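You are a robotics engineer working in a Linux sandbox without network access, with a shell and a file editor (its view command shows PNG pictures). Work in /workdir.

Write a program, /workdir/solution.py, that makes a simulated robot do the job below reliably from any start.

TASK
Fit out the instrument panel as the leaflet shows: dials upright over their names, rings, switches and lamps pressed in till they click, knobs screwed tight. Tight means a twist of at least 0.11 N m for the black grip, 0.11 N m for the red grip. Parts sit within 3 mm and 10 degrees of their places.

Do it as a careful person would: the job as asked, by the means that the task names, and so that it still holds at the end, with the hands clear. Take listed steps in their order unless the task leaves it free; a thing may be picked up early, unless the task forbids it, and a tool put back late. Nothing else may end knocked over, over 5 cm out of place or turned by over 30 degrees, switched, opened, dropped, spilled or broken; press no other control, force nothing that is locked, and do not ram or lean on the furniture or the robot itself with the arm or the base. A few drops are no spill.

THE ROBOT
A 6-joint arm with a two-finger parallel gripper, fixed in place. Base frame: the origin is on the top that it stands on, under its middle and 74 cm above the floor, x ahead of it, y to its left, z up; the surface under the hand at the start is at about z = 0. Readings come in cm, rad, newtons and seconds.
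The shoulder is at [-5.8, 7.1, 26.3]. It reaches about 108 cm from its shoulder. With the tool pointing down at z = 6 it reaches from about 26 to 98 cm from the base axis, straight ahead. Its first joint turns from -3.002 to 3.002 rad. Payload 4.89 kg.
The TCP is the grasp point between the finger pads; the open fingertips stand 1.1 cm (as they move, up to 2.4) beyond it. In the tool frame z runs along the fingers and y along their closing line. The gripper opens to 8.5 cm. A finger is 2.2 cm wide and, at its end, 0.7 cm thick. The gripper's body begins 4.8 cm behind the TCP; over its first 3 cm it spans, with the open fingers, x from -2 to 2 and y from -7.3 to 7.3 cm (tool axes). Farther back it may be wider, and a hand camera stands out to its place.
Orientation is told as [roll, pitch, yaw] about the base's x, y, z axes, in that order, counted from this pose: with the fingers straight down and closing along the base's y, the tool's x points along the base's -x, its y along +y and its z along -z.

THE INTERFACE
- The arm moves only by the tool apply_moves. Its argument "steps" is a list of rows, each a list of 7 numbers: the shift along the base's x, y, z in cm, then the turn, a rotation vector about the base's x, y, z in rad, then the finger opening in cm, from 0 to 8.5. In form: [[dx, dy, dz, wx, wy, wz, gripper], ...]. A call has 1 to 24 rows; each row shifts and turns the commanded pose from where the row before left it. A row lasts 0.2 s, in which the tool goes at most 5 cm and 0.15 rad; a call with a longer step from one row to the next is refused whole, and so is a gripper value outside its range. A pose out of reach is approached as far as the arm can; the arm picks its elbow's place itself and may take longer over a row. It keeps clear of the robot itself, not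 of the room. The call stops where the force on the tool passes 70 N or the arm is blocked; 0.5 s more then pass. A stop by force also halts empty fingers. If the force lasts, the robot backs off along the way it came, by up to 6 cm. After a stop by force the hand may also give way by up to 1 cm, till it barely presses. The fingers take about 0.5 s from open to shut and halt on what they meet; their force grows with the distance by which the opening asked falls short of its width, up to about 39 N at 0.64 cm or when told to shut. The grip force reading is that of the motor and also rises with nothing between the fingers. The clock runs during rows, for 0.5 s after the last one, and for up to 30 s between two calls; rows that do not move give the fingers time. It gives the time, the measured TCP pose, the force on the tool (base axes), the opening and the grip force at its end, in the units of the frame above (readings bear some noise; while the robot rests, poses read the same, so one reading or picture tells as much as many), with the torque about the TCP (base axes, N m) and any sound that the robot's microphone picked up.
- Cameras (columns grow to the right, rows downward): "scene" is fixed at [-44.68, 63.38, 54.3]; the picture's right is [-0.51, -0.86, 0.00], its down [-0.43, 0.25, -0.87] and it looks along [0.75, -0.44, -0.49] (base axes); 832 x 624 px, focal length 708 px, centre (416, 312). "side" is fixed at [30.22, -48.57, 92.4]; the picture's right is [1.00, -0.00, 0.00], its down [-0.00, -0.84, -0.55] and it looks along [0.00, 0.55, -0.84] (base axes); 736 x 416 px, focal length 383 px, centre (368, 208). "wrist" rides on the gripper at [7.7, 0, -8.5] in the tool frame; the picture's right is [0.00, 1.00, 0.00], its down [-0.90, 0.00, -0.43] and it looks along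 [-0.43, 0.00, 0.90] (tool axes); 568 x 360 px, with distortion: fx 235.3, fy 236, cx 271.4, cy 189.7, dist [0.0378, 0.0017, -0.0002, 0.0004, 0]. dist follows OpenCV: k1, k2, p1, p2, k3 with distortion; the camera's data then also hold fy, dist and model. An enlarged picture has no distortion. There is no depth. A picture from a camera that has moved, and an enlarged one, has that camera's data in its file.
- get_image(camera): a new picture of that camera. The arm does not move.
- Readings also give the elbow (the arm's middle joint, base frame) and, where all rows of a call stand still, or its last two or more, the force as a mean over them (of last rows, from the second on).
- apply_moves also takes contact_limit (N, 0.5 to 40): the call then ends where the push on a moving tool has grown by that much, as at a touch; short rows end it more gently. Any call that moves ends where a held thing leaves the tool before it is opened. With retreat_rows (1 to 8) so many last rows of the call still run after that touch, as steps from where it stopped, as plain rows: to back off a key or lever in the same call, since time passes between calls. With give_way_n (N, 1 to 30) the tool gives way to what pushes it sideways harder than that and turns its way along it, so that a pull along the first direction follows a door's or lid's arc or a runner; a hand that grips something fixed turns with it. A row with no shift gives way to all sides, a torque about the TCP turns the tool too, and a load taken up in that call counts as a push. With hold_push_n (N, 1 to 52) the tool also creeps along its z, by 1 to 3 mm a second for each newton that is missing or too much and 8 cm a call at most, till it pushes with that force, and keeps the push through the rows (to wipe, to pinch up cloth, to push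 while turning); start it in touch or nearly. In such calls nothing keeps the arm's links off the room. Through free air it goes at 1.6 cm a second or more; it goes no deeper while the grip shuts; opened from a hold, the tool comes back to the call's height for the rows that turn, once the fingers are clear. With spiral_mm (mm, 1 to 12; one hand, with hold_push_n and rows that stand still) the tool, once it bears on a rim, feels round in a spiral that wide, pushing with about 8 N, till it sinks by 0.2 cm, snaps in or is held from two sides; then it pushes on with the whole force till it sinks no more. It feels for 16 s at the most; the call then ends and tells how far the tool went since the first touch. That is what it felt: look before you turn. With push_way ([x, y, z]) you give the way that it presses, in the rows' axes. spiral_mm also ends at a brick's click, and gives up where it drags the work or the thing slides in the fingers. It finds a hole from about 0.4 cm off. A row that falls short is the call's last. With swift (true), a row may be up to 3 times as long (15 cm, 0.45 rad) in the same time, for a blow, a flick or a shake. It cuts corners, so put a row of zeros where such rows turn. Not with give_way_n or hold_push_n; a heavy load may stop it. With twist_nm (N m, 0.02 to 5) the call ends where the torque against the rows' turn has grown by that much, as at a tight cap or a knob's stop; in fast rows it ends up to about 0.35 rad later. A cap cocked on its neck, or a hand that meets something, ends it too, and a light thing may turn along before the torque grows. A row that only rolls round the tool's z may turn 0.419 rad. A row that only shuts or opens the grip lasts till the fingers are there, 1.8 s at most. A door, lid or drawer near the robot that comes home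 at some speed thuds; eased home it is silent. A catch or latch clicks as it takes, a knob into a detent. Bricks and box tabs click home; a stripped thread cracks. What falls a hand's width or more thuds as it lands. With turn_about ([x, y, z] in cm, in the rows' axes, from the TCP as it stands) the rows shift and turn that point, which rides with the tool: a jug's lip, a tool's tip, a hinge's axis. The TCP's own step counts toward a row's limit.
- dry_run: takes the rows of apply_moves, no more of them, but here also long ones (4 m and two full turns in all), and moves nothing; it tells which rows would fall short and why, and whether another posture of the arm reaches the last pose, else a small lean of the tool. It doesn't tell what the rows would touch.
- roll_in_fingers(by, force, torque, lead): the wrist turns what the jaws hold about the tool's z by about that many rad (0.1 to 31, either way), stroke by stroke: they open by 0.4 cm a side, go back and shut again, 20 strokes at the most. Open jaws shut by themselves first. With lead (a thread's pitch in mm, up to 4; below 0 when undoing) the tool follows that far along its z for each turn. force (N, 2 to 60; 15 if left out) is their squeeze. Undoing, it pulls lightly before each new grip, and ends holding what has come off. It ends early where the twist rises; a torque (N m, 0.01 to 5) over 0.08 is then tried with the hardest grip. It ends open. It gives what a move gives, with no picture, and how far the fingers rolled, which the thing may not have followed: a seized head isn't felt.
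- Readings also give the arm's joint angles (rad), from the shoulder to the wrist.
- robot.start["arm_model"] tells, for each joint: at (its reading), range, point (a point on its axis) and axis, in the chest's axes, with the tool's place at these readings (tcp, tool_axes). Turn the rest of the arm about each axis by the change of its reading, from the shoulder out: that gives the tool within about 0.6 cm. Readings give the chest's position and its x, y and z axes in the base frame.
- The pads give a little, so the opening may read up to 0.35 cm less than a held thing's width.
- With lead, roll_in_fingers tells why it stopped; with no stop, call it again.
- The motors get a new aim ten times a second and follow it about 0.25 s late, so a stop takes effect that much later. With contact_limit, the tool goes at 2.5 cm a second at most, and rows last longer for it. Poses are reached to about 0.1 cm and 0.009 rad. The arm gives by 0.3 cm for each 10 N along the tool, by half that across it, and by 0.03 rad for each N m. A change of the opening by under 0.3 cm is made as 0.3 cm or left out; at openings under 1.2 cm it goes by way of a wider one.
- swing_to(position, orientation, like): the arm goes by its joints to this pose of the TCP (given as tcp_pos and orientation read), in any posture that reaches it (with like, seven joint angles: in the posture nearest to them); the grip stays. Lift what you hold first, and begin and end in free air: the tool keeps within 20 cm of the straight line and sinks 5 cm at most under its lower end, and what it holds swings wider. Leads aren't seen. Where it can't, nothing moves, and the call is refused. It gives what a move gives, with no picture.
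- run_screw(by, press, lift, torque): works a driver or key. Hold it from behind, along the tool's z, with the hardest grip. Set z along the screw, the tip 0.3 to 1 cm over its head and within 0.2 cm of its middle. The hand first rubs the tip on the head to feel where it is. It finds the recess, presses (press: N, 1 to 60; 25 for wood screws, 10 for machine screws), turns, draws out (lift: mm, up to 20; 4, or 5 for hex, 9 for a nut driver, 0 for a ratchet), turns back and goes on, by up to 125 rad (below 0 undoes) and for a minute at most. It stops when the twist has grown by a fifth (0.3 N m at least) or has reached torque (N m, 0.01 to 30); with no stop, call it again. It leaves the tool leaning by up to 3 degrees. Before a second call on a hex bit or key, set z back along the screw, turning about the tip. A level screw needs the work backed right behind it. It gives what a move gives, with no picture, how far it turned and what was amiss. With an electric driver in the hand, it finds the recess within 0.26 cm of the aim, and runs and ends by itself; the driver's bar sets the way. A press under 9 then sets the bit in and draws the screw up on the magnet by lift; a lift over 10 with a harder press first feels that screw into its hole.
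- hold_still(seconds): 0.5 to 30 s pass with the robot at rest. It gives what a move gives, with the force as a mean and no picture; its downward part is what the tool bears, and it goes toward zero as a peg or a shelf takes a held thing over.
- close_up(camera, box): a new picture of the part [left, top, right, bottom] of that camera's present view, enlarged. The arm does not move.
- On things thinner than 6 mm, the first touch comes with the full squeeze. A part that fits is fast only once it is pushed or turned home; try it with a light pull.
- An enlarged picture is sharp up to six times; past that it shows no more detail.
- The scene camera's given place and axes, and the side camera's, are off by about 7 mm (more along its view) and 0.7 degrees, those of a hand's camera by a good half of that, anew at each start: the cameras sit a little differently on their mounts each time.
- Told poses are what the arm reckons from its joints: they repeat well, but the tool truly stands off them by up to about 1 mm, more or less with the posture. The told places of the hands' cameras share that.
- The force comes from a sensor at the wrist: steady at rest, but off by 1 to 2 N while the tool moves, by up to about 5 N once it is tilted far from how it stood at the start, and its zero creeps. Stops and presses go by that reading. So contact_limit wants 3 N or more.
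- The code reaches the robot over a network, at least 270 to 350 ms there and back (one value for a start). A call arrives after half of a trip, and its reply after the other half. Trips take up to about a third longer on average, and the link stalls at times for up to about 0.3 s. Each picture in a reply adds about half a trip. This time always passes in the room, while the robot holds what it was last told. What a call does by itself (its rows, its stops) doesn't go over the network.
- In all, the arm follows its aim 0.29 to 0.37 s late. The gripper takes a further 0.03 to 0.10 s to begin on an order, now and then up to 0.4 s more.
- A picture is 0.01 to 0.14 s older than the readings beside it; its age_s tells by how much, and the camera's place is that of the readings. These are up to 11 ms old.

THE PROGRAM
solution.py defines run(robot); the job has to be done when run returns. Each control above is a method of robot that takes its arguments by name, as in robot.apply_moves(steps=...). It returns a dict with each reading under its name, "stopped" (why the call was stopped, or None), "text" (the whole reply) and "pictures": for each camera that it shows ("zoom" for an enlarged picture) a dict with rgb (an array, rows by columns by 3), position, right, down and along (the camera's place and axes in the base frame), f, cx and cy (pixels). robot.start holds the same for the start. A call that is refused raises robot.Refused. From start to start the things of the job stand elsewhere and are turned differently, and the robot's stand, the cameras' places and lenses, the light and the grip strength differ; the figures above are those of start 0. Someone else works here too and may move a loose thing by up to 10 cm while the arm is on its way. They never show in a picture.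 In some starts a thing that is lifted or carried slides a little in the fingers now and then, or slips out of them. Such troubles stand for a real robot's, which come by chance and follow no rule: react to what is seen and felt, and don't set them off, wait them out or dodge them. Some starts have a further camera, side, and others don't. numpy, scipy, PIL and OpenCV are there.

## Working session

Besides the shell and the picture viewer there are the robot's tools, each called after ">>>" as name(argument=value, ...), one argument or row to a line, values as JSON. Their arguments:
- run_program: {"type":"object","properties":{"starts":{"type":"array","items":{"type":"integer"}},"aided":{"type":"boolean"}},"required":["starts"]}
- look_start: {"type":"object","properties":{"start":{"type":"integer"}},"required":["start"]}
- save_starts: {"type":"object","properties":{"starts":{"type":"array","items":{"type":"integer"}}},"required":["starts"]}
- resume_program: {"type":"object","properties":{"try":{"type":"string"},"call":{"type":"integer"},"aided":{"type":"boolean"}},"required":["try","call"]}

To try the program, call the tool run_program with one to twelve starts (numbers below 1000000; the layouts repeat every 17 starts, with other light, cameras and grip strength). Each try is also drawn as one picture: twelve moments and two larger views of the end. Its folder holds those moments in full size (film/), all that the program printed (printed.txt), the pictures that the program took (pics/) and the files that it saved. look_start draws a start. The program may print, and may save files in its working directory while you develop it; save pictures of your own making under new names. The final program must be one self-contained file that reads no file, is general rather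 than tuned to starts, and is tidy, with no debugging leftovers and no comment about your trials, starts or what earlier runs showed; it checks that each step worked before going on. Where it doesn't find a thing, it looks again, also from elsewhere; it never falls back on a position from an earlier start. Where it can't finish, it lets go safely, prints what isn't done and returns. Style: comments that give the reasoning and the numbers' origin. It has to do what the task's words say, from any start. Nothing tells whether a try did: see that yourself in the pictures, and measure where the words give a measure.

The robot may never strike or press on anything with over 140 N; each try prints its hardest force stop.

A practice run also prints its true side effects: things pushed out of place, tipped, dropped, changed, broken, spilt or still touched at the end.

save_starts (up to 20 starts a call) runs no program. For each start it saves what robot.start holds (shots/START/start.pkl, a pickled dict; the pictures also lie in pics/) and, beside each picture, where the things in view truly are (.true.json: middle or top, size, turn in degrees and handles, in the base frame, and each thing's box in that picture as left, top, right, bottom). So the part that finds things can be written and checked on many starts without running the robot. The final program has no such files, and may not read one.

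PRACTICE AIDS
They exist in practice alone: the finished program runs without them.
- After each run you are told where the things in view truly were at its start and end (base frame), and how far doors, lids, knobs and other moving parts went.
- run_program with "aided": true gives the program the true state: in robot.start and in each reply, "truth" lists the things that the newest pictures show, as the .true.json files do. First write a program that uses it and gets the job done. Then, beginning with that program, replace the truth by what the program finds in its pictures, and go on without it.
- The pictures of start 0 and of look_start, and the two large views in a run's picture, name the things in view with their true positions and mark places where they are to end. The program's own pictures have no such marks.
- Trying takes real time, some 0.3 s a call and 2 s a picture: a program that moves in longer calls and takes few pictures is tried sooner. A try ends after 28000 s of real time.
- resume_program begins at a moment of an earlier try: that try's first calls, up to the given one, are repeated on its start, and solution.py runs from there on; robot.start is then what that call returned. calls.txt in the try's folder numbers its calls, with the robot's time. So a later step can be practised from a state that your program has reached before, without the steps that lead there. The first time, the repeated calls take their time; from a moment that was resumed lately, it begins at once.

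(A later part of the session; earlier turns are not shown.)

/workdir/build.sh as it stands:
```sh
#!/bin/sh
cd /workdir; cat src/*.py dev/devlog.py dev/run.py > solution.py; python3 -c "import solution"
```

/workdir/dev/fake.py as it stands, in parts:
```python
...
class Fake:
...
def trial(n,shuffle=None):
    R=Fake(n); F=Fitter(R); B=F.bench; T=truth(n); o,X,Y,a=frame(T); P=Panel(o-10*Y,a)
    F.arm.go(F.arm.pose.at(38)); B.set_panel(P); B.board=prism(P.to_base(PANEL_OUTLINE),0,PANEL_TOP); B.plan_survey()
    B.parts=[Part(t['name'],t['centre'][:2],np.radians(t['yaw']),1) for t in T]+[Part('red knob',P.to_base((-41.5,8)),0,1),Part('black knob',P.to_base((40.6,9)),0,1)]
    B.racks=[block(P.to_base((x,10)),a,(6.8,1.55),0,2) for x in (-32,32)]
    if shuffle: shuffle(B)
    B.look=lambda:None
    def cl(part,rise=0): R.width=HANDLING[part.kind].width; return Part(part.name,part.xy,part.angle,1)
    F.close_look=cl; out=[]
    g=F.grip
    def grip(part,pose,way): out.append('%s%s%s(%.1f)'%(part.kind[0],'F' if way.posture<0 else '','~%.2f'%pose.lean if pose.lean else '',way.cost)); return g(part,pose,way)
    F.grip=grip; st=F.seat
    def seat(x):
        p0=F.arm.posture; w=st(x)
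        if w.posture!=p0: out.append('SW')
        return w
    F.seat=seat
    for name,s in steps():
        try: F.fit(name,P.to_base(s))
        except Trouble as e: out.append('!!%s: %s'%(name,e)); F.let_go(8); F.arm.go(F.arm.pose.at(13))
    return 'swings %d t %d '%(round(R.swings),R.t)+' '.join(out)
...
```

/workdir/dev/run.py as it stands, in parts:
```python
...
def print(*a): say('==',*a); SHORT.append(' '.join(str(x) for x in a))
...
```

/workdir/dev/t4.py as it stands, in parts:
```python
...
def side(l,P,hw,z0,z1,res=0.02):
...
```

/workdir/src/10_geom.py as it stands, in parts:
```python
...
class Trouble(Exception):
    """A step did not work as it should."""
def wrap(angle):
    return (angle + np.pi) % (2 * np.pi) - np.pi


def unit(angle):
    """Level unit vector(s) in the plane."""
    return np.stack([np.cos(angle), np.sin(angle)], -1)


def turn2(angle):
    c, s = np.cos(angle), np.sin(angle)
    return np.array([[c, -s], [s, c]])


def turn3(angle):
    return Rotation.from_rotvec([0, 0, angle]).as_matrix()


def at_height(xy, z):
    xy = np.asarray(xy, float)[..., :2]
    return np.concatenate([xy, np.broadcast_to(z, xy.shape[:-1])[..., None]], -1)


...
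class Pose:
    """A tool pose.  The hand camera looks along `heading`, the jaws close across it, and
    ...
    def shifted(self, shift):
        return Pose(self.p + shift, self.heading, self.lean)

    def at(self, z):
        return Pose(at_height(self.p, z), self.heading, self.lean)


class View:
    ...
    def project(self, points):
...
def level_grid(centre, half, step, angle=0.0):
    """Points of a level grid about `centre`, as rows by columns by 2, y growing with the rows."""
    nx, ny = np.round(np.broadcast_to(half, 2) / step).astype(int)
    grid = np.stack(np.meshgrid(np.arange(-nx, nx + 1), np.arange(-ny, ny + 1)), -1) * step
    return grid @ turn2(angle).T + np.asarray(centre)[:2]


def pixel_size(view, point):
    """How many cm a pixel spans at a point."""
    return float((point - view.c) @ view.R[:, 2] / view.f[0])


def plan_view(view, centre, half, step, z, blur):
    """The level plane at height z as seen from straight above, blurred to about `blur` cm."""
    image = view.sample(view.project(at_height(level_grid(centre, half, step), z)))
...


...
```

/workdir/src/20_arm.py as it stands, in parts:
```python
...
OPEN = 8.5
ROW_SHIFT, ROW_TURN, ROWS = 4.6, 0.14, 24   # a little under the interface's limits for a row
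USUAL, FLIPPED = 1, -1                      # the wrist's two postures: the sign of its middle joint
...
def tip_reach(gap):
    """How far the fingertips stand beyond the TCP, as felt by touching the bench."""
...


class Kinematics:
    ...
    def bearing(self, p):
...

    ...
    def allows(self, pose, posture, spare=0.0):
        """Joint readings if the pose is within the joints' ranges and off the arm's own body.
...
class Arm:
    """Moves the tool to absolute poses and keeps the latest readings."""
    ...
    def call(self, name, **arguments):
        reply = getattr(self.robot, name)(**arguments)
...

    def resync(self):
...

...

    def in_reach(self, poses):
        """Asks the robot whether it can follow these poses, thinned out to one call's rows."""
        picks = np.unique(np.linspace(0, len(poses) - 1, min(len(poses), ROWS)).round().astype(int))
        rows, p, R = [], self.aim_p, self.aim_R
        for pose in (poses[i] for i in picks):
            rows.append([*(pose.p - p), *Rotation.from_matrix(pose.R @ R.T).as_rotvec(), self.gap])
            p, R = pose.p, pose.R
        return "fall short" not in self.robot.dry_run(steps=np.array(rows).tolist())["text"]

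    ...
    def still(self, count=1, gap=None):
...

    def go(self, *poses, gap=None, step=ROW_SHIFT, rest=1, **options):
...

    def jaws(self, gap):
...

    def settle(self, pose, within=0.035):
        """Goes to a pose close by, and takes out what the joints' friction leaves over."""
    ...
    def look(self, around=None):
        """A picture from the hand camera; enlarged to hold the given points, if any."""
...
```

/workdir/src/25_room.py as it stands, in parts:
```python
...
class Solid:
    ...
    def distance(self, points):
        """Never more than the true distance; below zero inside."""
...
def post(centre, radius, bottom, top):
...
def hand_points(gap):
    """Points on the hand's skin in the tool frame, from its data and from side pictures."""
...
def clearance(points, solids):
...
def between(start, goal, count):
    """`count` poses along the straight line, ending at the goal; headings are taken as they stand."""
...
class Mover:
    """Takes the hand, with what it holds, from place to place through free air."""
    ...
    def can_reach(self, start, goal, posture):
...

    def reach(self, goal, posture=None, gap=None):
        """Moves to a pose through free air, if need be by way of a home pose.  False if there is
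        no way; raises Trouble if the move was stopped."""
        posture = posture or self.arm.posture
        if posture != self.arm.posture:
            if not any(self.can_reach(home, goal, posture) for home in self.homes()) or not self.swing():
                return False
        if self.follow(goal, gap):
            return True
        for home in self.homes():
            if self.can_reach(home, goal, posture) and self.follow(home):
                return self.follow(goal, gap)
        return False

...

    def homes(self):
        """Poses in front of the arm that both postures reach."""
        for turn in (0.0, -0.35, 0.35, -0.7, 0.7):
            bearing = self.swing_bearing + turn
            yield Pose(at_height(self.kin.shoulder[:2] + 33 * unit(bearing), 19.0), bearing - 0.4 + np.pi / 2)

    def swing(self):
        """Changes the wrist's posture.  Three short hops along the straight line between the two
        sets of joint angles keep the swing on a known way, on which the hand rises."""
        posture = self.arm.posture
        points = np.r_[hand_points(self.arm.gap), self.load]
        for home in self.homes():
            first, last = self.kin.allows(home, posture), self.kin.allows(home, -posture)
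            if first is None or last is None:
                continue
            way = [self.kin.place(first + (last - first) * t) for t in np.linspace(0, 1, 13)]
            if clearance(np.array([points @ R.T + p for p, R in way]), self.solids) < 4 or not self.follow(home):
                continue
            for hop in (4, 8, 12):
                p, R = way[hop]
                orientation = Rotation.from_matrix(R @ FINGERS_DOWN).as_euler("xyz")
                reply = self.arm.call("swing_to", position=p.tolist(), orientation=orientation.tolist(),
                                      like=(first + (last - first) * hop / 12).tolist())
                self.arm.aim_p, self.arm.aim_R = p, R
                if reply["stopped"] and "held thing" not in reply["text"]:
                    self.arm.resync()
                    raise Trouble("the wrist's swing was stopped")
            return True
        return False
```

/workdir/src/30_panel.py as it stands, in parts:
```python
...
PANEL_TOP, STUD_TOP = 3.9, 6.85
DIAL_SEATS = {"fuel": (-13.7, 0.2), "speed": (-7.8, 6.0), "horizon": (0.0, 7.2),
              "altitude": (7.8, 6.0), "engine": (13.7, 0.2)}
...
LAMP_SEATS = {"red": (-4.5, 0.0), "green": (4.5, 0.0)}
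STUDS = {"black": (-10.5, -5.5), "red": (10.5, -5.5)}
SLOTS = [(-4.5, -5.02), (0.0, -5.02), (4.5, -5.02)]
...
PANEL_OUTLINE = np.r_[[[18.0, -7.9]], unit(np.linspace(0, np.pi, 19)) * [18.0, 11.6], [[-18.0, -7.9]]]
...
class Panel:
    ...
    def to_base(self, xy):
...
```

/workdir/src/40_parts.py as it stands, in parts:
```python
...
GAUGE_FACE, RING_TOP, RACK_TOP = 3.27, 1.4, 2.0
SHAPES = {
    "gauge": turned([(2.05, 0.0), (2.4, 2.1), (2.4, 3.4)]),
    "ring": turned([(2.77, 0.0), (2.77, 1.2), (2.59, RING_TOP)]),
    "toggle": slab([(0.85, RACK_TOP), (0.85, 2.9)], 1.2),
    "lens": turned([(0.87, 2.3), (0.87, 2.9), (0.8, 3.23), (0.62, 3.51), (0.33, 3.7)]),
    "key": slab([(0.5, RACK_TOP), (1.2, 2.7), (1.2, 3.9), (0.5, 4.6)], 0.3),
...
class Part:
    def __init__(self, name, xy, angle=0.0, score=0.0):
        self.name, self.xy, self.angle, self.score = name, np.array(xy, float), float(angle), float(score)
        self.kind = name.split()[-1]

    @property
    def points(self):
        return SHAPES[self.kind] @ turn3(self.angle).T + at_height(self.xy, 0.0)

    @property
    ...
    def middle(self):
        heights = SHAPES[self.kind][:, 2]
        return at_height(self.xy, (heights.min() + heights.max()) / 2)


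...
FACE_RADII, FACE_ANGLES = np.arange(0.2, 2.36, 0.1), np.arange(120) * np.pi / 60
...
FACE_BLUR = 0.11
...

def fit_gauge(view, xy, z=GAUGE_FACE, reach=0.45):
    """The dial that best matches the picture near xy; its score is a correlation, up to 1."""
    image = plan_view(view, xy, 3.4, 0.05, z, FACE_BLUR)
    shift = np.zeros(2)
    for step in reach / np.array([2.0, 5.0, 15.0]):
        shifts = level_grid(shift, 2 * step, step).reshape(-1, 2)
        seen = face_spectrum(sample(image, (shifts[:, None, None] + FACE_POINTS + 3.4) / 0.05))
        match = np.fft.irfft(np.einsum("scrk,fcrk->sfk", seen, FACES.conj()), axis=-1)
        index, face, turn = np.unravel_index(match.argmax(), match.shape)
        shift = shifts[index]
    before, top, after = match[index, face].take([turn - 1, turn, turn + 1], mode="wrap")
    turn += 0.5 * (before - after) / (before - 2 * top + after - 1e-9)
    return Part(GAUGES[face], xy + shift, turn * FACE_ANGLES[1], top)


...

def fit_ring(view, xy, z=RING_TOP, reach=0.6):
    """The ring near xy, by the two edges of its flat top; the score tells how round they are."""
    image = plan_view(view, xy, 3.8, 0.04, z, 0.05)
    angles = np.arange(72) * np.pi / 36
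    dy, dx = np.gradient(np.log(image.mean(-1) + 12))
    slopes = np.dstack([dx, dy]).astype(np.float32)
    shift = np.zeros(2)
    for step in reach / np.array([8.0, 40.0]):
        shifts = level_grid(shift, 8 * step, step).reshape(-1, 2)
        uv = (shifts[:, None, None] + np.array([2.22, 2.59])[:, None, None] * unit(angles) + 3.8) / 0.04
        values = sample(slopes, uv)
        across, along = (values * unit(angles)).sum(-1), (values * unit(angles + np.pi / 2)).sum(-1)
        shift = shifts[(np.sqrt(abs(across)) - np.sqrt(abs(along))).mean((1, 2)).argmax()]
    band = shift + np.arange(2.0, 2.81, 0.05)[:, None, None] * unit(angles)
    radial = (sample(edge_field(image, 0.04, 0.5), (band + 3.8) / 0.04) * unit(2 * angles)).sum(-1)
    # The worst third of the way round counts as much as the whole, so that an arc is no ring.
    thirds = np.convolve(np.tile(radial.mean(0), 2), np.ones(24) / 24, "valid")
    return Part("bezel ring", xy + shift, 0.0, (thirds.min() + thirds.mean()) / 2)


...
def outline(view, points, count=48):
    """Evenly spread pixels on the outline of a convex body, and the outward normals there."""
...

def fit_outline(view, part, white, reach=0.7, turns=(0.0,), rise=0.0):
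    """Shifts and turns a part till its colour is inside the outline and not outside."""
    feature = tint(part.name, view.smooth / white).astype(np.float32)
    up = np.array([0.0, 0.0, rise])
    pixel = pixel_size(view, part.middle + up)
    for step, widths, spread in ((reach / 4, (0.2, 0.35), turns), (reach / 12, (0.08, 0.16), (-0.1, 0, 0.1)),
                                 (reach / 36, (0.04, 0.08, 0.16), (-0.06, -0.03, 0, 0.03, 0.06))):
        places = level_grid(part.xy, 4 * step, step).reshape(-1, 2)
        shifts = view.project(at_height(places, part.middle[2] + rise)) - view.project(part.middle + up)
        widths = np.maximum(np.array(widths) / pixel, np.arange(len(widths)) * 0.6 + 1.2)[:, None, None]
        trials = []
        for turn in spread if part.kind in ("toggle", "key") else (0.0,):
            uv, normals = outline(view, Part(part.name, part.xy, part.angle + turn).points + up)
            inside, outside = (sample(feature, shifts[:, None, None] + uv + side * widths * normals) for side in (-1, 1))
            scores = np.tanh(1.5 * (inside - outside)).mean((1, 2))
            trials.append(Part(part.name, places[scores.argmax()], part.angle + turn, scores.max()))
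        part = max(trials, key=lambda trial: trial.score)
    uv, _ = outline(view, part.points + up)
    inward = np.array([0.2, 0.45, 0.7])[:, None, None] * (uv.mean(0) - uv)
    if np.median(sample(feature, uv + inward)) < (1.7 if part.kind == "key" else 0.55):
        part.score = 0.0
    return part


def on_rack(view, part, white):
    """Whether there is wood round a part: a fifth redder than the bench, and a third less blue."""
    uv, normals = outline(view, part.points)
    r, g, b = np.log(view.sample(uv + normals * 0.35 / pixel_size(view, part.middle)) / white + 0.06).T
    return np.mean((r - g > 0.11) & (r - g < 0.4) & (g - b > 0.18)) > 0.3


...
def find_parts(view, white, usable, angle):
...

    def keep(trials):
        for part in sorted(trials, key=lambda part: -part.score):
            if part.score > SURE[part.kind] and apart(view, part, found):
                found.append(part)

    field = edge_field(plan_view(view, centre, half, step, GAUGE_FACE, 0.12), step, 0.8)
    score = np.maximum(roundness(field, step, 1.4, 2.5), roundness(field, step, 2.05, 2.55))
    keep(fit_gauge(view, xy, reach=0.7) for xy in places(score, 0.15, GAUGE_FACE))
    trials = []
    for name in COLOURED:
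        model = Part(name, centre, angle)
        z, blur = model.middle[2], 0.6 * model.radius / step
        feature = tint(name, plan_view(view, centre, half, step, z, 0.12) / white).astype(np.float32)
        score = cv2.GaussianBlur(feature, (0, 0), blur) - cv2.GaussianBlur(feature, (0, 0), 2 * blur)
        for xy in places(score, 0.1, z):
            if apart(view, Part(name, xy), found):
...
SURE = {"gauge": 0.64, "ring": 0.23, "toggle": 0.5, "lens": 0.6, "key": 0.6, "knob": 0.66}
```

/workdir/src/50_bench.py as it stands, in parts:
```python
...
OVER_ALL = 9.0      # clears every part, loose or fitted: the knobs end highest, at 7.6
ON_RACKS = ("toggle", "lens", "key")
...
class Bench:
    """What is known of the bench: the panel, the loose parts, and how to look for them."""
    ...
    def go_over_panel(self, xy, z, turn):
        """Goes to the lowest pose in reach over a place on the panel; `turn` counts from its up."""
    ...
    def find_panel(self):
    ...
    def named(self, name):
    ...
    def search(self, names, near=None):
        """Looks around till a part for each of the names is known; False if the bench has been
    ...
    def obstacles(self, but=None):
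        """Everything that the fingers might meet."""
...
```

```bash
cd /workdir && python3 - <<'EOF'
import re
def sub(path, old, new, count=1):
    s=open(path).read(); assert old in s, (path, old[:60]); open(path,'w').write(s.replace(old,new,count))

sub('src/20_arm.py','''    def in_reach(self, poses):
        """Asks the robot whether it can follow these poses, thinned out to one call's rows."""
        picks = np.unique(np.linspace(0, len(poses) - 1, min(len(poses), ROWS)).round().astype(int))
        rows, p, R = [], self.aim_p, self.aim_R
        for pose in (poses[i] for i in picks):
            rows.append([*(pose.p - p), *Rotation.from_matrix(pose.R @ R.T).as_rotvec(), self.gap])
''','''    def in_reach(self, route, then=(), gap=None):
        """Asks the robot whether it can follow a route, thinned out to fit one call, and then more poses."""
        picks = np.unique(np.linspace(len(route) - 1, 0, min(len(route), ROWS - len(then))).round().astype(int))
        rows, p, R = [], self.aim_p, self.aim_R
        for pose in [route[i] for i in picks] + list(then):
            rows.append([*(pose.p - p), *Rotation.from_matrix(pose.R @ R.T).as_rotvec(), self.gap if gap is None else gap])
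''')

s=open('src/25_room.py').read()
a=s.index('    def reach(self'); b=s.index('    def homes(self')
s=s[:a]+'''    def route_to(self, goal, gap=None):
        """The first route from here that the robot's dry run passes too, or None."""
        routes = zip(range(4), self.routes(self.arm.pose, goal, self.arm.posture))
        return next((route for _, route in routes if self.arm.in_reach(route, gap=gap)), None)

    def follow(self, route, gap=None):
        if route is not None and not self.arm.go(*route, gap=gap):
            raise Trouble("the way was cut short")
        return route is not None

    def reach(self, goal, posture=None, gap=None, then=()):
        """Moves to a pose through free air, if need be by way of a home pose.  False if there is no
        way, or if the poses `then` are out of reach from there; raises Trouble if the move was stopped."""
        posture = posture or self.arm.posture
        homes = (home for home in self.homes() if self.can_reach(home, goal, posture))
        if posture != self.arm.posture and (next(homes, None) is None or not self.swing()):
            return False
        route = self.route_to(goal, gap)
        if route is None and not self.can_reach(self.arm.pose, goal, posture):
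            if any(self.follow(self.route_to(home)) for home in self.homes() if self.can_reach(home, goal, posture)):
                route = self.route_to(goal, gap)
        if route is None or (then and not self.arm.in_reach(route, then, gap)):
            return False
        return self.follow(route, gap)

'''+s[b:]
s=s.replace("< 4 or not self.follow(home):","< 4 or not self.follow(self.route_to(home)):")
open('src/25_room.py','w').write(s)

# parts get a height
sub('src/40_parts.py','''    def __init__(self, name, xy, angle=0.0, score=0.0):
        self.name, self.xy, self.angle, self.score = name, np.array(xy, float), float(angle), float(score)
        self.kind = name.split()[-1]

    @property
    def points(self):
        return SHAPES[self.kind] @ turn3(self.angle).T + at_height(self.xy, 0.0)
''','''    """An upright part; `z` tells how much higher it stands than where it is at first."""

    def __init__(self, name, xy, angle=0.0, score=0.0, z=0.0):
        self.name, self.xy, self.angle, self.score = name, np.array(xy, float), float(angle), float(score)
        self.kind, self.z = name.split()[-1], z

    @property
    def points(self):
        return SHAPES[self.kind] @ turn3(self.angle).T + at_height(self.xy, self.z)
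''')
sub('src/40_parts.py','''        heights = SHAPES[self.kind][:, 2]
''','''        heights = self.points[:, 2]
''')
sub('src/40_parts.py','''def fit_gauge(view, xy, z=GAUGE_FACE, reach=0.45):''','''def fit_gauge(view, xy, z=0.0, reach=0.7):''')
sub('src/40_parts.py','''plan_view(view, xy, 3.4, 0.05, z, FACE_BLUR)''','''plan_view(view, xy, 3.4, 0.05, z + GAUGE_FACE, FACE_BLUR)''')
sub('src/40_parts.py','''turn * FACE_ANGLES[1], top)''','''turn * FACE_ANGLES[1], top, z)''')
sub('src/40_parts.py','''def fit_ring(view, xy, z=RING_TOP, reach=0.6):''','''def fit_ring(view, xy, z=0.0, reach=0.6):''')
sub('src/40_parts.py','''plan_view(view, xy, 3.8, 0.04, z, 0.05)''','''plan_view(view, xy, 3.8, 0.04, z + RING_TOP, 0.05)''')
sub('src/40_parts.py','''(thirds.min() + thirds.mean()) / 2)''','''(thirds.min() + thirds.mean()) / 2, z)''')
sub('src/40_parts.py','''turns=(0.0,), rise=0.0):''','''turns=(0.0,)):''')
sub('src/40_parts.py','''    up = np.array([0.0, 0.0, rise])
    pixel = pixel_size(view, part.middle + up)''','''    pixel = pixel_size(view, part.middle)''')
sub('src/40_parts.py','''view.project(at_height(places, part.middle[2] + rise)) - view.project(part.middle + up)''','''view.project(at_height(places, part.middle[2])) - view.project(part.middle)''')
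sub('src/40_parts.py','''Part(part.name, part.xy, part.angle + turn).points + up)''','''Part(part.name, part.xy, part.angle + turn, z=part.z).points)''')
sub('src/40_parts.py','''part.angle + turn, scores.max()))''','''part.angle + turn, scores.max(), part.z))''')
sub('src/40_parts.py','''outline(view, part.points + up)''','''outline(view, part.points)''')
sub('src/40_parts.py','''fit_gauge(view, xy, reach=0.7)''','''fit_gauge(view, xy)''')
EOF
cat > src/60_fitter.py <<'EOF'


# ---------------------------------------------------------------------------------------------
# Fetching and fitting
# ---------------------------------------------------------------------------------------------

# How each kind of part is handled, measured from pictures and by touch:
#   width  the jaws' opening on it       tips   the fingertips' height when it is picked up
#   stem   its lowest point then         rise   how much higher it stands in its seat
#   entry  how far it goes down into or onto its seat (a knob: before it is turned)
Handling = namedtuple("Handling", "width tips stem rise entry")
HANDLING = {
    "gauge": Handling(4.80, 2.36, 0.0, 1.8, 2.1),
    "ring": Handling(5.54, 0.40, 0.0, 4.0, 1.3),
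    "toggle": Handling(1.68, 2.20, 0.6, 1.9, 1.4),
    "lens": Handling(1.75, 2.50, 0.8, 1.9, 1.2),
    "key": Handling(0.59, 2.80, 0.6, 2.3, 1.4),
    "knob": Handling(2.60, 0.30, 0.0, 6.3, 0.6),
}
# What clicks in is pressed from above: the opening that puts the fingertips on the ring's band,
# either side of the lever or together on the dome, and the height of that surface when home.
PRESSES = {"ring": (4.2, 5.62), "toggle": (1.25, 4.8), "lens": (0.0, 5.7)}
KEYED = ("gauge", "toggle", "key")      # these must keep their turn
ALL_ROUND = np.arange(24) * np.pi / 12
LEANS = (0.0, 0.2, -0.2, 0.35, -0.35, 0.5, -0.5, 0.65, -0.65, 0.8, 0.95)
SWING_COST = 1.0
Way = namedtuple("Way", "cost pose back posture gap part", defaults=[None])


def measure(view, part, white):
    """Fits one expected part."""
    if part.kind == "gauge":
        return fit_gauge(view, part.xy, part.z)
    if part.kind == "ring":
        return fit_ring(view, part.xy, part.z)
    return fit_outline(view, part, white, turns=(-0.15, 0.0, 0.15))


def grasp_pose(part, heading, lean=0.0):
    """The pose whose fingertips are at the part's height for them.  A leaning finger has a corner
    lowest, and bears best with that corner near the part's middle."""
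    how = HANDLING[part.kind]
    R = Pose((0, 0, 0), heading, lean).R
    reach = tip_reach(how.width)
    p = at_height(part.xy, 0.0) - R @ [-1.1 * np.clip(lean / 0.8, -1, 1), 0, reach]
    p[2] = part.z + how.tips + reach * np.cos(lean) + 1.1 * abs(np.sin(lean))
    return Pose(p, heading, lean)


def carried(grasp, part, xy, turn, z=0.0):
    """The tool's pose that takes a part, gripped at `grasp`, to another place, turn and height."""
    p = at_height(xy + turn2(turn) @ (grasp.p[:2] - part.xy), grasp.p[2] + z - part.z)
    return Pose(p, grasp.heading + turn, grasp.lean)


class Fitter:
    def __init__(self, robot):
        self.arm = Arm(robot)
        self.kin, self.mover = self.arm.kin, Mover(self.arm)
        self.bench = Bench(self.arm, self.mover)
        self.held = None        # the part in the hand, as it stood when it was gripped
        self.grasp = None       # the tool's pose then

    # --- Choosing ways -------------------------------------------------------------------------

    def ways(self, pose, gaps, solids, height, slanted=False):
        """The ways to come down to a pose from `height` above it, in either posture; `slanted` lets a
        leaning hand come along its fingers.  The cost counts the joints' travel, and things that
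        stand within 0.8 cm beside the fingers."""
        up, back = np.array([0.0, 0.0, 1.0]), -pose.R[:, 2]
        for posture in (USUAL, FLIPPED):
            joints = self.kin.allows(pose, posture, 0.03)
            if joints is None:
                continue
            for straight in (height, 2.0, 0.5) if slanted and pose.lean else (height,):
                path = [pose.shifted(straight * up), pose.shifted(straight * up + (height - straight) / back[2] * back)]
                if (all(self.kin.allows(step, posture, 0.03) is not None for step in path)
                        and clearance(self.mover.skin(between(pose, path[0], 4) + between(*path, 4), OPEN), self.mover.solids) > 1.3):
                    break
            else:
                continue
            moving = 0.08 * abs(joints - self.arm.reading["joint angles"]).max()
            for choice, gap in enumerate(gaps):
                skin = hand_points(gap) @ pose.R.T + pose.p
                if clearance(skin, solids) > 0.05 and skin[:, 2].min() > 0.1:
                    room = np.array([solid.distance(skin + 0.6 * up).min() for solid in solids])
                    yield Way(moving + 0.5 * choice + 4 * (np.maximum(0.8 - room, 0) ** 2).sum(), pose, path, posture, gap)

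    def go_above(self, ways, gap=None):
        """Goes to the top of the cheapest way that the robot's dry run passes all along, also 4 mm
        nearer to its base, which leaves room to correct the aim.  Returns that way, or None."""
        ways = list(ways)
        for _ in range(min(len(ways), 60)):
            way = ways.pop(np.argmin([way.cost + SWING_COST * (way.posture != self.arm.posture) for way in ways]))
            inward = at_height(-0.4 * unit(self.kin.bearing(way.pose.p)), 0.0)
            then = [way.back[0], way.pose] + [pose.shifted(inward) for pose in (way.pose, *way.back)]
            if self.mover.reach(way.back[-1], way.posture, gap, then):
                return way
        return None

    def around_seat(self, seat, but=None):
        return [solid for solid in self.bench.obstacles(but) if -0.3 < solid.distance(at_height(seat, 4.0)) < 22]

    def ways_to_seat(self, part, grasp, seat):
        """The ways to bring a part, gripped at `grasp`, to its seat.  Only an upright hand turns a knob."""
        if part.kind == "knob" and grasp.lean:
            return []
        how, solids = HANDLING[part.kind], self.around_seat(seat, part)
        turns = [self.bench.panel.angle - part.angle] if part.kind in KEYED else ALL_ROUND - grasp.heading
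        return [way for turn in turns for way in self.ways(carried(grasp, part, seat, turn, how.rise),
                                                           [how.width + 0.9], solids, how.entry + 1.2)]

    def ways_to_pick(self, part, seat, leans):
        """The ways to pick a part up, with the cost of getting it into its seat."""
        how = HANDLING[part.kind]
        solids = [solid for solid in self.bench.obstacles(but=part) if solid.distance(part.middle) < 22]
        headings = {"toggle": part.angle + np.array([0.5, -0.5]) * np.pi,
                    "key": part.angle + np.array([0, 1]) * np.pi}.get(part.kind, ALL_ROUND)
        gaps, onward = [how.width + 1.3, how.width + 0.7], {}
        for lean in leans:
            for heading in headings:
                for way in self.ways(grasp_pose(part, heading, lean), gaps, solids, OVER_ALL + 0.3 - how.tips - part.z, True):
                    key = (heading * (part.kind in KEYED), lean)
                    if key not in onward:
                        onward[key] = self.ways_to_seat(part, way.pose, seat)
                    # A swing of the wrist with the part in hand counts double, setting it down on the way triple.
                    later = [to.cost + 2 * SWING_COST * (to.posture != way.posture) for to in onward[key]]
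                    later += [3 * SWING_COST] * (lean != 0 and part.kind not in ON_RACKS)
                    if later:
                        doubt = 3 * (part.score < SURE[part.kind])
                        yield way._replace(cost=way.cost + (4 + 3 * abs(lean)) * (lean != 0) + min(later) + doubt, part=part)

    # --- Picking up ----------------------------------------------------------------------------

    def close_look(self, part):
        around = at_height(level_grid(part.xy, part.radius + 1.0, part.radius + 1.0), part.middle[2])
        return measure(self.arm.look(around), part, self.bench.white)

    def holds(self, part):
        return abs(self.arm.width - HANDLING[part.kind].width) < 0.3

    def go_to_pick(self, parts, seat, tried):
        """Goes over the handiest of the parts.  The hand leans only where an upright one doesn't get at
        any: close to the arm's base, or at the end of its reach.  Grips that have failed cost more."""
        for leans, limit in ((LEANS[:1], 5.0), (LEANS, np.inf)):
            ways = [way._replace(cost=way.cost + sum(2.0 for pose in tried if np.linalg.norm(pose.p - way.pose.p) < 2
                                                     and abs(wrap(pose.heading - way.pose.heading)) < 0.8))
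                    for part in parts for way in self.ways_to_pick(part, seat, leans)]
            way = self.go_above((way for way in ways if way.cost < limit), OPEN)
            if way is not None:
                return way
        raise Trouble("there is no way to grip it")

    def pick(self, name, seat):
        """Picks up a part of this name.  Things may have been moved since they were last seen, so
        the grip is aimed by pictures from right above, and planned anew if they differ."""
        near, tried = None, []
        for _ in range(8):
            if not self.bench.search([name], near):
                raise Trouble("it was not found")
            parts = self.bench.named(name)
            if name not in ("bezel ring", "toggle"):
                parts = [max(parts, key=lambda part: part.score)]
            way = self.go_to_pick(parts, seat, tried)
            part = way.part
            tried.append(way.pose)
            near = part.xy
            self.bench.look()
            seen = self.close_look(part)
            print("  seen", seen.name, seen.xy.round(2), "%.0f" % np.degrees(wrap(seen.angle)), "%.2f" % seen.score, "lean", way.pose.lean, way.posture)
            self.bench.parts = [other for other in self.bench.parts if np.linalg.norm(other.xy - part.xy) > 2 or other.kind != part.kind]
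            if seen.score < 0.85 * SURE[seen.kind]:
                continue
            self.bench.parts.append(seen)
            aimed = grasp_pose(seen, way.pose.heading + (seen.angle - part.angle) * (seen.kind in ("toggle", "key")), way.pose.lean)
            skin = hand_points(way.gap) @ aimed.R.T + aimed.p
            if seen.name == name and np.linalg.norm(seen.xy - part.xy) < 0.6 and clearance(skin, self.bench.obstacles(but=seen)) > 0:
                if self.grip(seen, aimed, way):
                    return
        raise Trouble("it could not be gripped")

    def back_out(self, path):
        """Leaves along a path, or straight for its end if that is barred."""
        if not self.arm.go(*path) and not self.arm.go(path[-1]):
            raise Trouble("the hand cannot back out")

    def grip(self, part, pose, way):
        arm = self.arm
        path = [Pose(step.p + pose.p - way.pose.p, pose.heading, pose.lean) for step in way.back]
        arm.go(path[1], gap=way.gap, rest=2)
        # Down to the height of the tallest loose part at speed, then feeling for anything in the way.
        if pose.lean or part.z:
            down = arm.go(path[0], pose, step=0.5, contact_limit=7)
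        else:
            down = (arm.go(pose.at(pose.p[2] + 5.1 - HANDLING[part.kind].tips), rest=0)
                    and arm.go(pose, step=0.5, contact_limit=7))
        if down:
            arm.settle(pose)
            arm.jaws(0.0)
        if not down or not self.holds(part):
            print("  no grip", down, arm.width)
            arm.jaws(way.gap)
            self.back_out(path)
            return False
        self.bench.parts.remove(part)
        self.held, self.grasp = part, Pose(arm.p, pose.heading, pose.lean)
        self.in_hand = self.close_look(part)
        stem = at_height(part.xy, part.z + HANDLING[part.kind].stem)
        self.mover.load = (np.r_[part.points, [stem]] - pose.p) @ pose.R
        arm.go(pose.shifted([0, 0, min(2.0, path[0].p[2] - pose.p[2])]), step=0.6, rest=0)
        self.back_out(path)
        if not self.holds(part):
            raise Trouble("it was lost in lifting")
        return True

    def let_go(self, gap):
        self.arm.jaws(gap)
        self.held, self.mover.load = None, np.zeros((0, 3))

    def set_down(self):
        """Puts the held part on a free spot of the bench that an upright hand reaches."""
        part, grasp, arm = self.held, self.grasp, self.arm
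        solids = self.bench.obstacles()
        spots = self.bench.panel.to_base(level_grid((0, -8), (46, 14), 2.0).reshape(-1, 2))
        room = np.min([solid.distance(at_height(spots, 1.0)) for solid in solids], axis=0) - part.radius
        radii = np.linalg.norm(spots - self.kin.shoulder[:2], axis=1)
        costs = np.linalg.norm(spots - arm.p[:2], axis=1) + 10 * np.maximum(5 - room, 0) + 100 * (abs(radii - 56) > 24)
        gap = HANDLING[part.kind].width + 1.0
        for spot in spots[np.argsort(costs)[:12]]:
            way = self.go_above(way for turn in ALL_ROUND[::2] for way in self.ways(carried(grasp, part, spot, turn), [gap], solids, OVER_ALL + 0.3))
            if way is None:
                continue
            arm.go(way.back[0], way.pose.shifted([0, 0, 5.0]), rest=0)
            arm.go(way.pose.shifted([0, 0, -0.3]), step=0.4, contact_limit=5, rest=0)
            if arm.p[2] < way.pose.p[2] + 0.9:
                self.let_go(gap)
                self.bench.parts.append(Part(part.name, spot, part.angle + way.pose.heading - grasp.heading, part.score))
            self.back_out(way.back)
            if self.held is None:
                return
        raise Trouble("there is no place to set it down")

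    # --- Fitting -------------------------------------------------------------------------------

    def seat(self, way):
        """Lowers the held part into its seat from the top of a way."""
        part, arm = self.held, self.arm
        how = HANDLING[part.kind]
        if not self.holds(part):
            raise Trouble("it was lost on the way")
        turn = way.pose.heading - self.grasp.heading
        was = turn2(turn) @ (self.in_hand.xy - self.grasp.p[:2])
        seen = self.close_look(Part(part.name, arm.p[:2] + was, part.angle + turn, z=part.z + arm.p[2] - self.grasp.p[2]))
        slid = seen.xy - arm.p[:2] - was
        print("  in hand", "score %.2f %.2f" % (self.in_hand.score, seen.score), "at grip", (turn2(-self.grasp.heading) @ (self.in_hand.xy - self.grasp.p[:2])).round(2),
              "slid", (turn2(-way.pose.heading) @ slid).round(2), "turn %.1f" % np.degrees(wrap(seen.angle - turn - self.in_hand.angle)))
        pose = way.pose
        arm.settle(pose.shifted([0, 0, how.entry + 0.4]))
        before = arm.p
        arm.go(arm.pose.at(pose.p[2] - 0.2), step=0.25, contact_limit=5, rest=0)
        if arm.p[2] > pose.p[2] + min(0.5, how.entry / 2):
            print("  spiral from %.2f" % (arm.p[2] - pose.p[2]))
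            arm.rows(arm.still(3), hold_push_n=10, spiral_mm=4, push_way=[0, 0, -1])
        print("  seated %.2f" % (arm.p[2] - pose.p[2]), "moved", (arm.p - before)[:2].round(2), "off", (arm.p - pose.p)[:2].round(2))
        if arm.p[2] > pose.p[2] + min(0.5, how.entry / 2):
            self.rise(way.back[-1].p[2])
            raise Trouble("it did not go into its seat")

    def ease(self):
        """Takes a push off the tool, down to about 3 N, so that nothing jumps when the jaws open."""
        if self.arm.force[2] > 4:
            self.arm.go(self.arm.pose.shifted([0, 0, 0.03 * (self.arm.force[2] - 3)]))

    def clicked(self):
        return re.search(r"heard:.*(snap|click)", self.arm.heard) is not None

    def press(self, kind, seat):
        """Presses a seated part from above, harder and harder, till it clicks."""
        arm = self.arm
        gap, top = PRESSES[kind]
        # A toggle's head leaves room beside its lever only along its long side.
        headings = self.bench.panel.angle + np.array([0, np.pi]) if kind == "toggle" else arm.pose.heading + ALL_ROUND
        way = self.go_above((way for heading in headings for way in self.ways(
            Pose(at_height(seat, top + tip_reach(gap)), heading), [gap], self.around_seat(seat), 3.5)), gap)
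        if way is None:
            raise Trouble("there is no way to press it")
        pose = way.pose
        if abs(arm.width - gap) > 0.3:
            arm.jaws(gap)
        arm.settle(pose.shifted([0, 0, 0.8]))
        arm.go(arm.pose.at(pose.p[2] - 0.3), step=0.2, contact_limit=5, rest=0)
        for force in (24, 37, 50):
            if not self.clicked():
                arm.rows(arm.still(6), hold_push_n=force)
                print("  pressed", force, "%.2f" % (arm.p[2] - pose.p[2]), self.clicked())
        self.rise(pose.p[2] + 2.6)
        if not self.clicked():
            raise Trouble("it did not click")

    def rise(self, z):
        """Straight up.  Fingers that pressed on something may be told that they have lost it."""
        for _ in range(3):
            if self.arm.go(self.arm.pose.at(z)):
                return
        raise Trouble("the hand cannot rise")

    def screw(self, way):
        """Turns a knob down its M6 stud (pitch 1 mm) to twice the twist asked for."""
        arm, rolled, start = self.arm, 0.0, self.arm.p[2]
        for _ in range(5):
            reply = arm.call("roll_in_fingers", by=24, force=15, torque=0.22, lead=1.0)
            arm.resync()
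            arm.gap = arm.width
            rolled += float(re.search(r"fingers rolled: ([-\d.]+)", reply["text"]).group(1))
            if "stopped:" in reply["text"]:
                break
        self.held, self.mover.load = None, np.zeros((0, 3))
        print("  rolled %.1f sank %.2f" % (rolled, start - arm.p[2]), "rose to the torque" in reply["text"])
        self.rise(start + 3.0)
        if "rose to the torque" not in reply["text"]:
            raise Trouble("it did not get tight")

    def fit(self, name, seat):
        arm = self.arm
        for _ in range(3):
            self.pick(name, seat)
            way = self.go_above(self.ways_to_seat(self.held, self.grasp, seat))
            if way is not None:
                break
            print("  set down")
            self.set_down()
        else:
            raise Trouble("its seat is out of reach")
        part = self.held
        how = HANDLING[part.kind]
        arm.heard = ""
        self.seat(way)
        if part.kind == "knob":
            self.screw(way)
        else:
            if part.kind in PRESSES and not self.clicked() and not way.pose.lean:
                arm.rows(arm.still(6), hold_push_n=16)
                print("  pushed %.2f" % (arm.p[2] - way.pose.p[2]), self.clicked(), "off", (arm.p - way.pose.p)[:2].round(2))
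            self.ease()
            self.let_go(way.gap)
            self.rise(OVER_ALL + 1.5)
            if part.kind in PRESSES and not self.clicked():
                self.press(part.kind, seat)
            if part.kind == "gauge":
                seen = self.close_look(Part(name, seat, z=how.rise))
                print("  check", seen.name, (seen.xy - seat).round(2), "%.1f" % np.degrees(wrap(seen.angle - self.bench.panel.angle)), "%.2f" % seen.score)
        self.bench.fitted.append(post(seat, part.radius, 0.0, SHAPES[part.kind][:, 2].max() + how.rise))


def steps():
    """The leaflet's steps in their order: which part goes where on the panel."""
    return ([(name + " gauge", seat) for name, seat in DIAL_SEATS.items()]
            + [("bezel ring", seat) for seat in DIAL_SEATS.values()]
            + [("toggle", seat) for seat in SLOTS]
            + [(name + " lens", seat) for name, seat in LAMP_SEATS.items()]
            + [(name + " knob", seat) for name, seat in STUDS.items()]
            + [("starter key", (0.0, 0.0))])


def work(robot):
    fitter = Fitter(robot)
    bench = fitter.bench
    bench.find_panel()
    bench.search([name for name, _ in steps()])
    print("parts", len(bench.parts), "t", fitter.arm.reading["time_s"])
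    for name, seat in steps():
        print(name, fitter.arm.reading["time_s"], fitter.arm.posture)
        try:
            fitter.fit(name, bench.panel.to_base(seat))
        except Trouble as trouble:
            print("!!", trouble)
            break
    bench.go_over_panel((0, 0), 20, 0.0)
    fitter.arm.look(at_height(bench.panel.to_base(PANEL_OUTLINE), PANEL_TOP))
EOF
python3 - <<'EOF'
s=open('/workdir/dev/fake.py').read()
s=s.replace("def cl(part,rise=0): R.width=HANDLING[part.kind].width; return Part(part.name,part.xy,part.angle,1)","def cl(part): R.width=HANDLING[part.kind].width; return Part(part.name,part.xy,part.angle,1,part.z)")
s=s.replace("""    F.grip=grip; st=F.seat
    def seat(x):
        p0=F.arm.posture; w=st(x)
        if w.posture!=p0: out.append('SW')
        return w
    F.seat=seat
""","""    F.grip=grip; sw=F.mover.swing; sd=F.set_down
    def swing():
        out.append('SW' if F.held else 'sw'); return sw()
    F.mover.swing=swing
    def set_down(): out.append('DOWN'); sd()
    F.set_down=set_down
""")
open('/workdir/dev/fake.py','w').write(s)
EOF
./build.sh; (for l in 10,13,8,3,6 9,16,1,12,14; do python3 dev/fake.py $l > /tmp/fk_$l.txt 2>&1 & done; wait; cat /tmp/fk_*.txt)
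```

```text
10 39s swings 4 t 553 g(0.1) g(0.0) g(0.1) g~-0.20(4.8) g(0.1) r(0.1) r(0.1) sw rF(0.5) SW sw rF(0.5) rF(0.1) sw t(1.6) t(1.4) t~-0.35(5.5) l(0.1) l(0.1) k(0.1) k~0.35(8.2) DOWN k(0.1) k(0.1)
13 7s swings 5 t 542 g(0.2) g(0.1) g(0.1) g(0.1) sw gF(0.5) rF(0.1) rF(0.2) rF(0.2) rF(0.1) rF~-0.50(5.7) tF(1.2) tF(1.3) sw t(2.4) SW lF(0.1) lF(0.1) kF(0.1) sw k(2.3) SW kF(0.2)
8 9s swings 3 t 519 g(0.2) g~-0.50(5.7) sw gF(0.6) gF(0.1) gF(0.2) rF(0.1) rF(0.1) rF(0.2) rF(0.1) rF(0.1) tF(1.2) tF(1.1) tF(0.3) lF(0.1) lF(0.1) sw k(2.3) SW kF(0.1) kF(0.3)
3 8s swings 2 t 512 g(0.2) g(0.1) g(0.1) g~-0.20(4.8) g(0.1) r(0.1) r(0.1) r(0.1) sw rF(0.5) rF(0.1) sw t(1.6) t(1.4) t~-0.35(5.5) l(0.1) l(0.1) k(0.1) k~0.35(8.1) DOWN k(0.1) k(0.1)
6 7s swings 3 t 531 g(0.2) sw gF(0.5) gF(0.1) gF(0.1) gF(0.1) rF(0.1) rF(0.1) rF(0.2) sw r(0.6) r~0.65(6.3) sw tF(1.7) tF(1.7) tF(0.3) lF(0.1) lF(0.1) kF(0.1) kF(0.1) kF(0.2)
9 9s swings 3 t 529 g(0.2) g~0.50(5.6) sw gF(0.6) gF(0.1) gF(0.2) rF(0.1) rF(0.1) rF(0.1) rF(0.1) rF(0.1) tF(1.1) tF(1.1) tF(0.3) lF(0.1) lF(0.1) sw k(2.3) SW kF(0.1) kF(0.3)
16 9s swings 3 t 520 g(0.2) g~-0.50(5.6) g(0.1) g(0.1) g(0.2) r(0.1) r(0.1) r(0.1) r(0.1) sw rF(0.5) tF(1.2) tF(1.1) tF(0.3) lF(0.1) lF(0.1) sw k(2.3) SW kF(0.1) kF(0.3)
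1 8s swings 5 t 530 g(0.2) sw gF(0.5) gF(0.1) gF(0.1) gF(0.2) rF(0.1) rF(0.1) rF(0.2) rF(0.2) rF~-0.35(5.3) tF(1.2) tF(1.3) sw t(2.4) SW lF(0.1) lF(0.1) kF(0.1) sw k(2.3) SW kF(0.2)
12 10s swings 3 t 520 g(0.2) g~0.50(5.6) g(0.1) g(0.1) g(0.1) r(0.1) r(0.1) r(0.1) r(0.1) r(0.1) sw tF(1.3) tF(1.1) tF(0.3) lF(0.1) lF(0.1) sw k(2.3) SW kF(0.1) kF(0.3)
14 11s swings 2 t 498 g(0.1) g(0.1) g(0.1) g(0.1) g(0.1) r(0.1) r(0.2) sw rF(0.5) rF~0.20(4.7) rF~-0.50(5.8) sw t(1.6) t(1.3) t(0.3) l(0.1) l(0.1) k(0.1) k(0.1) k(0.2)
```

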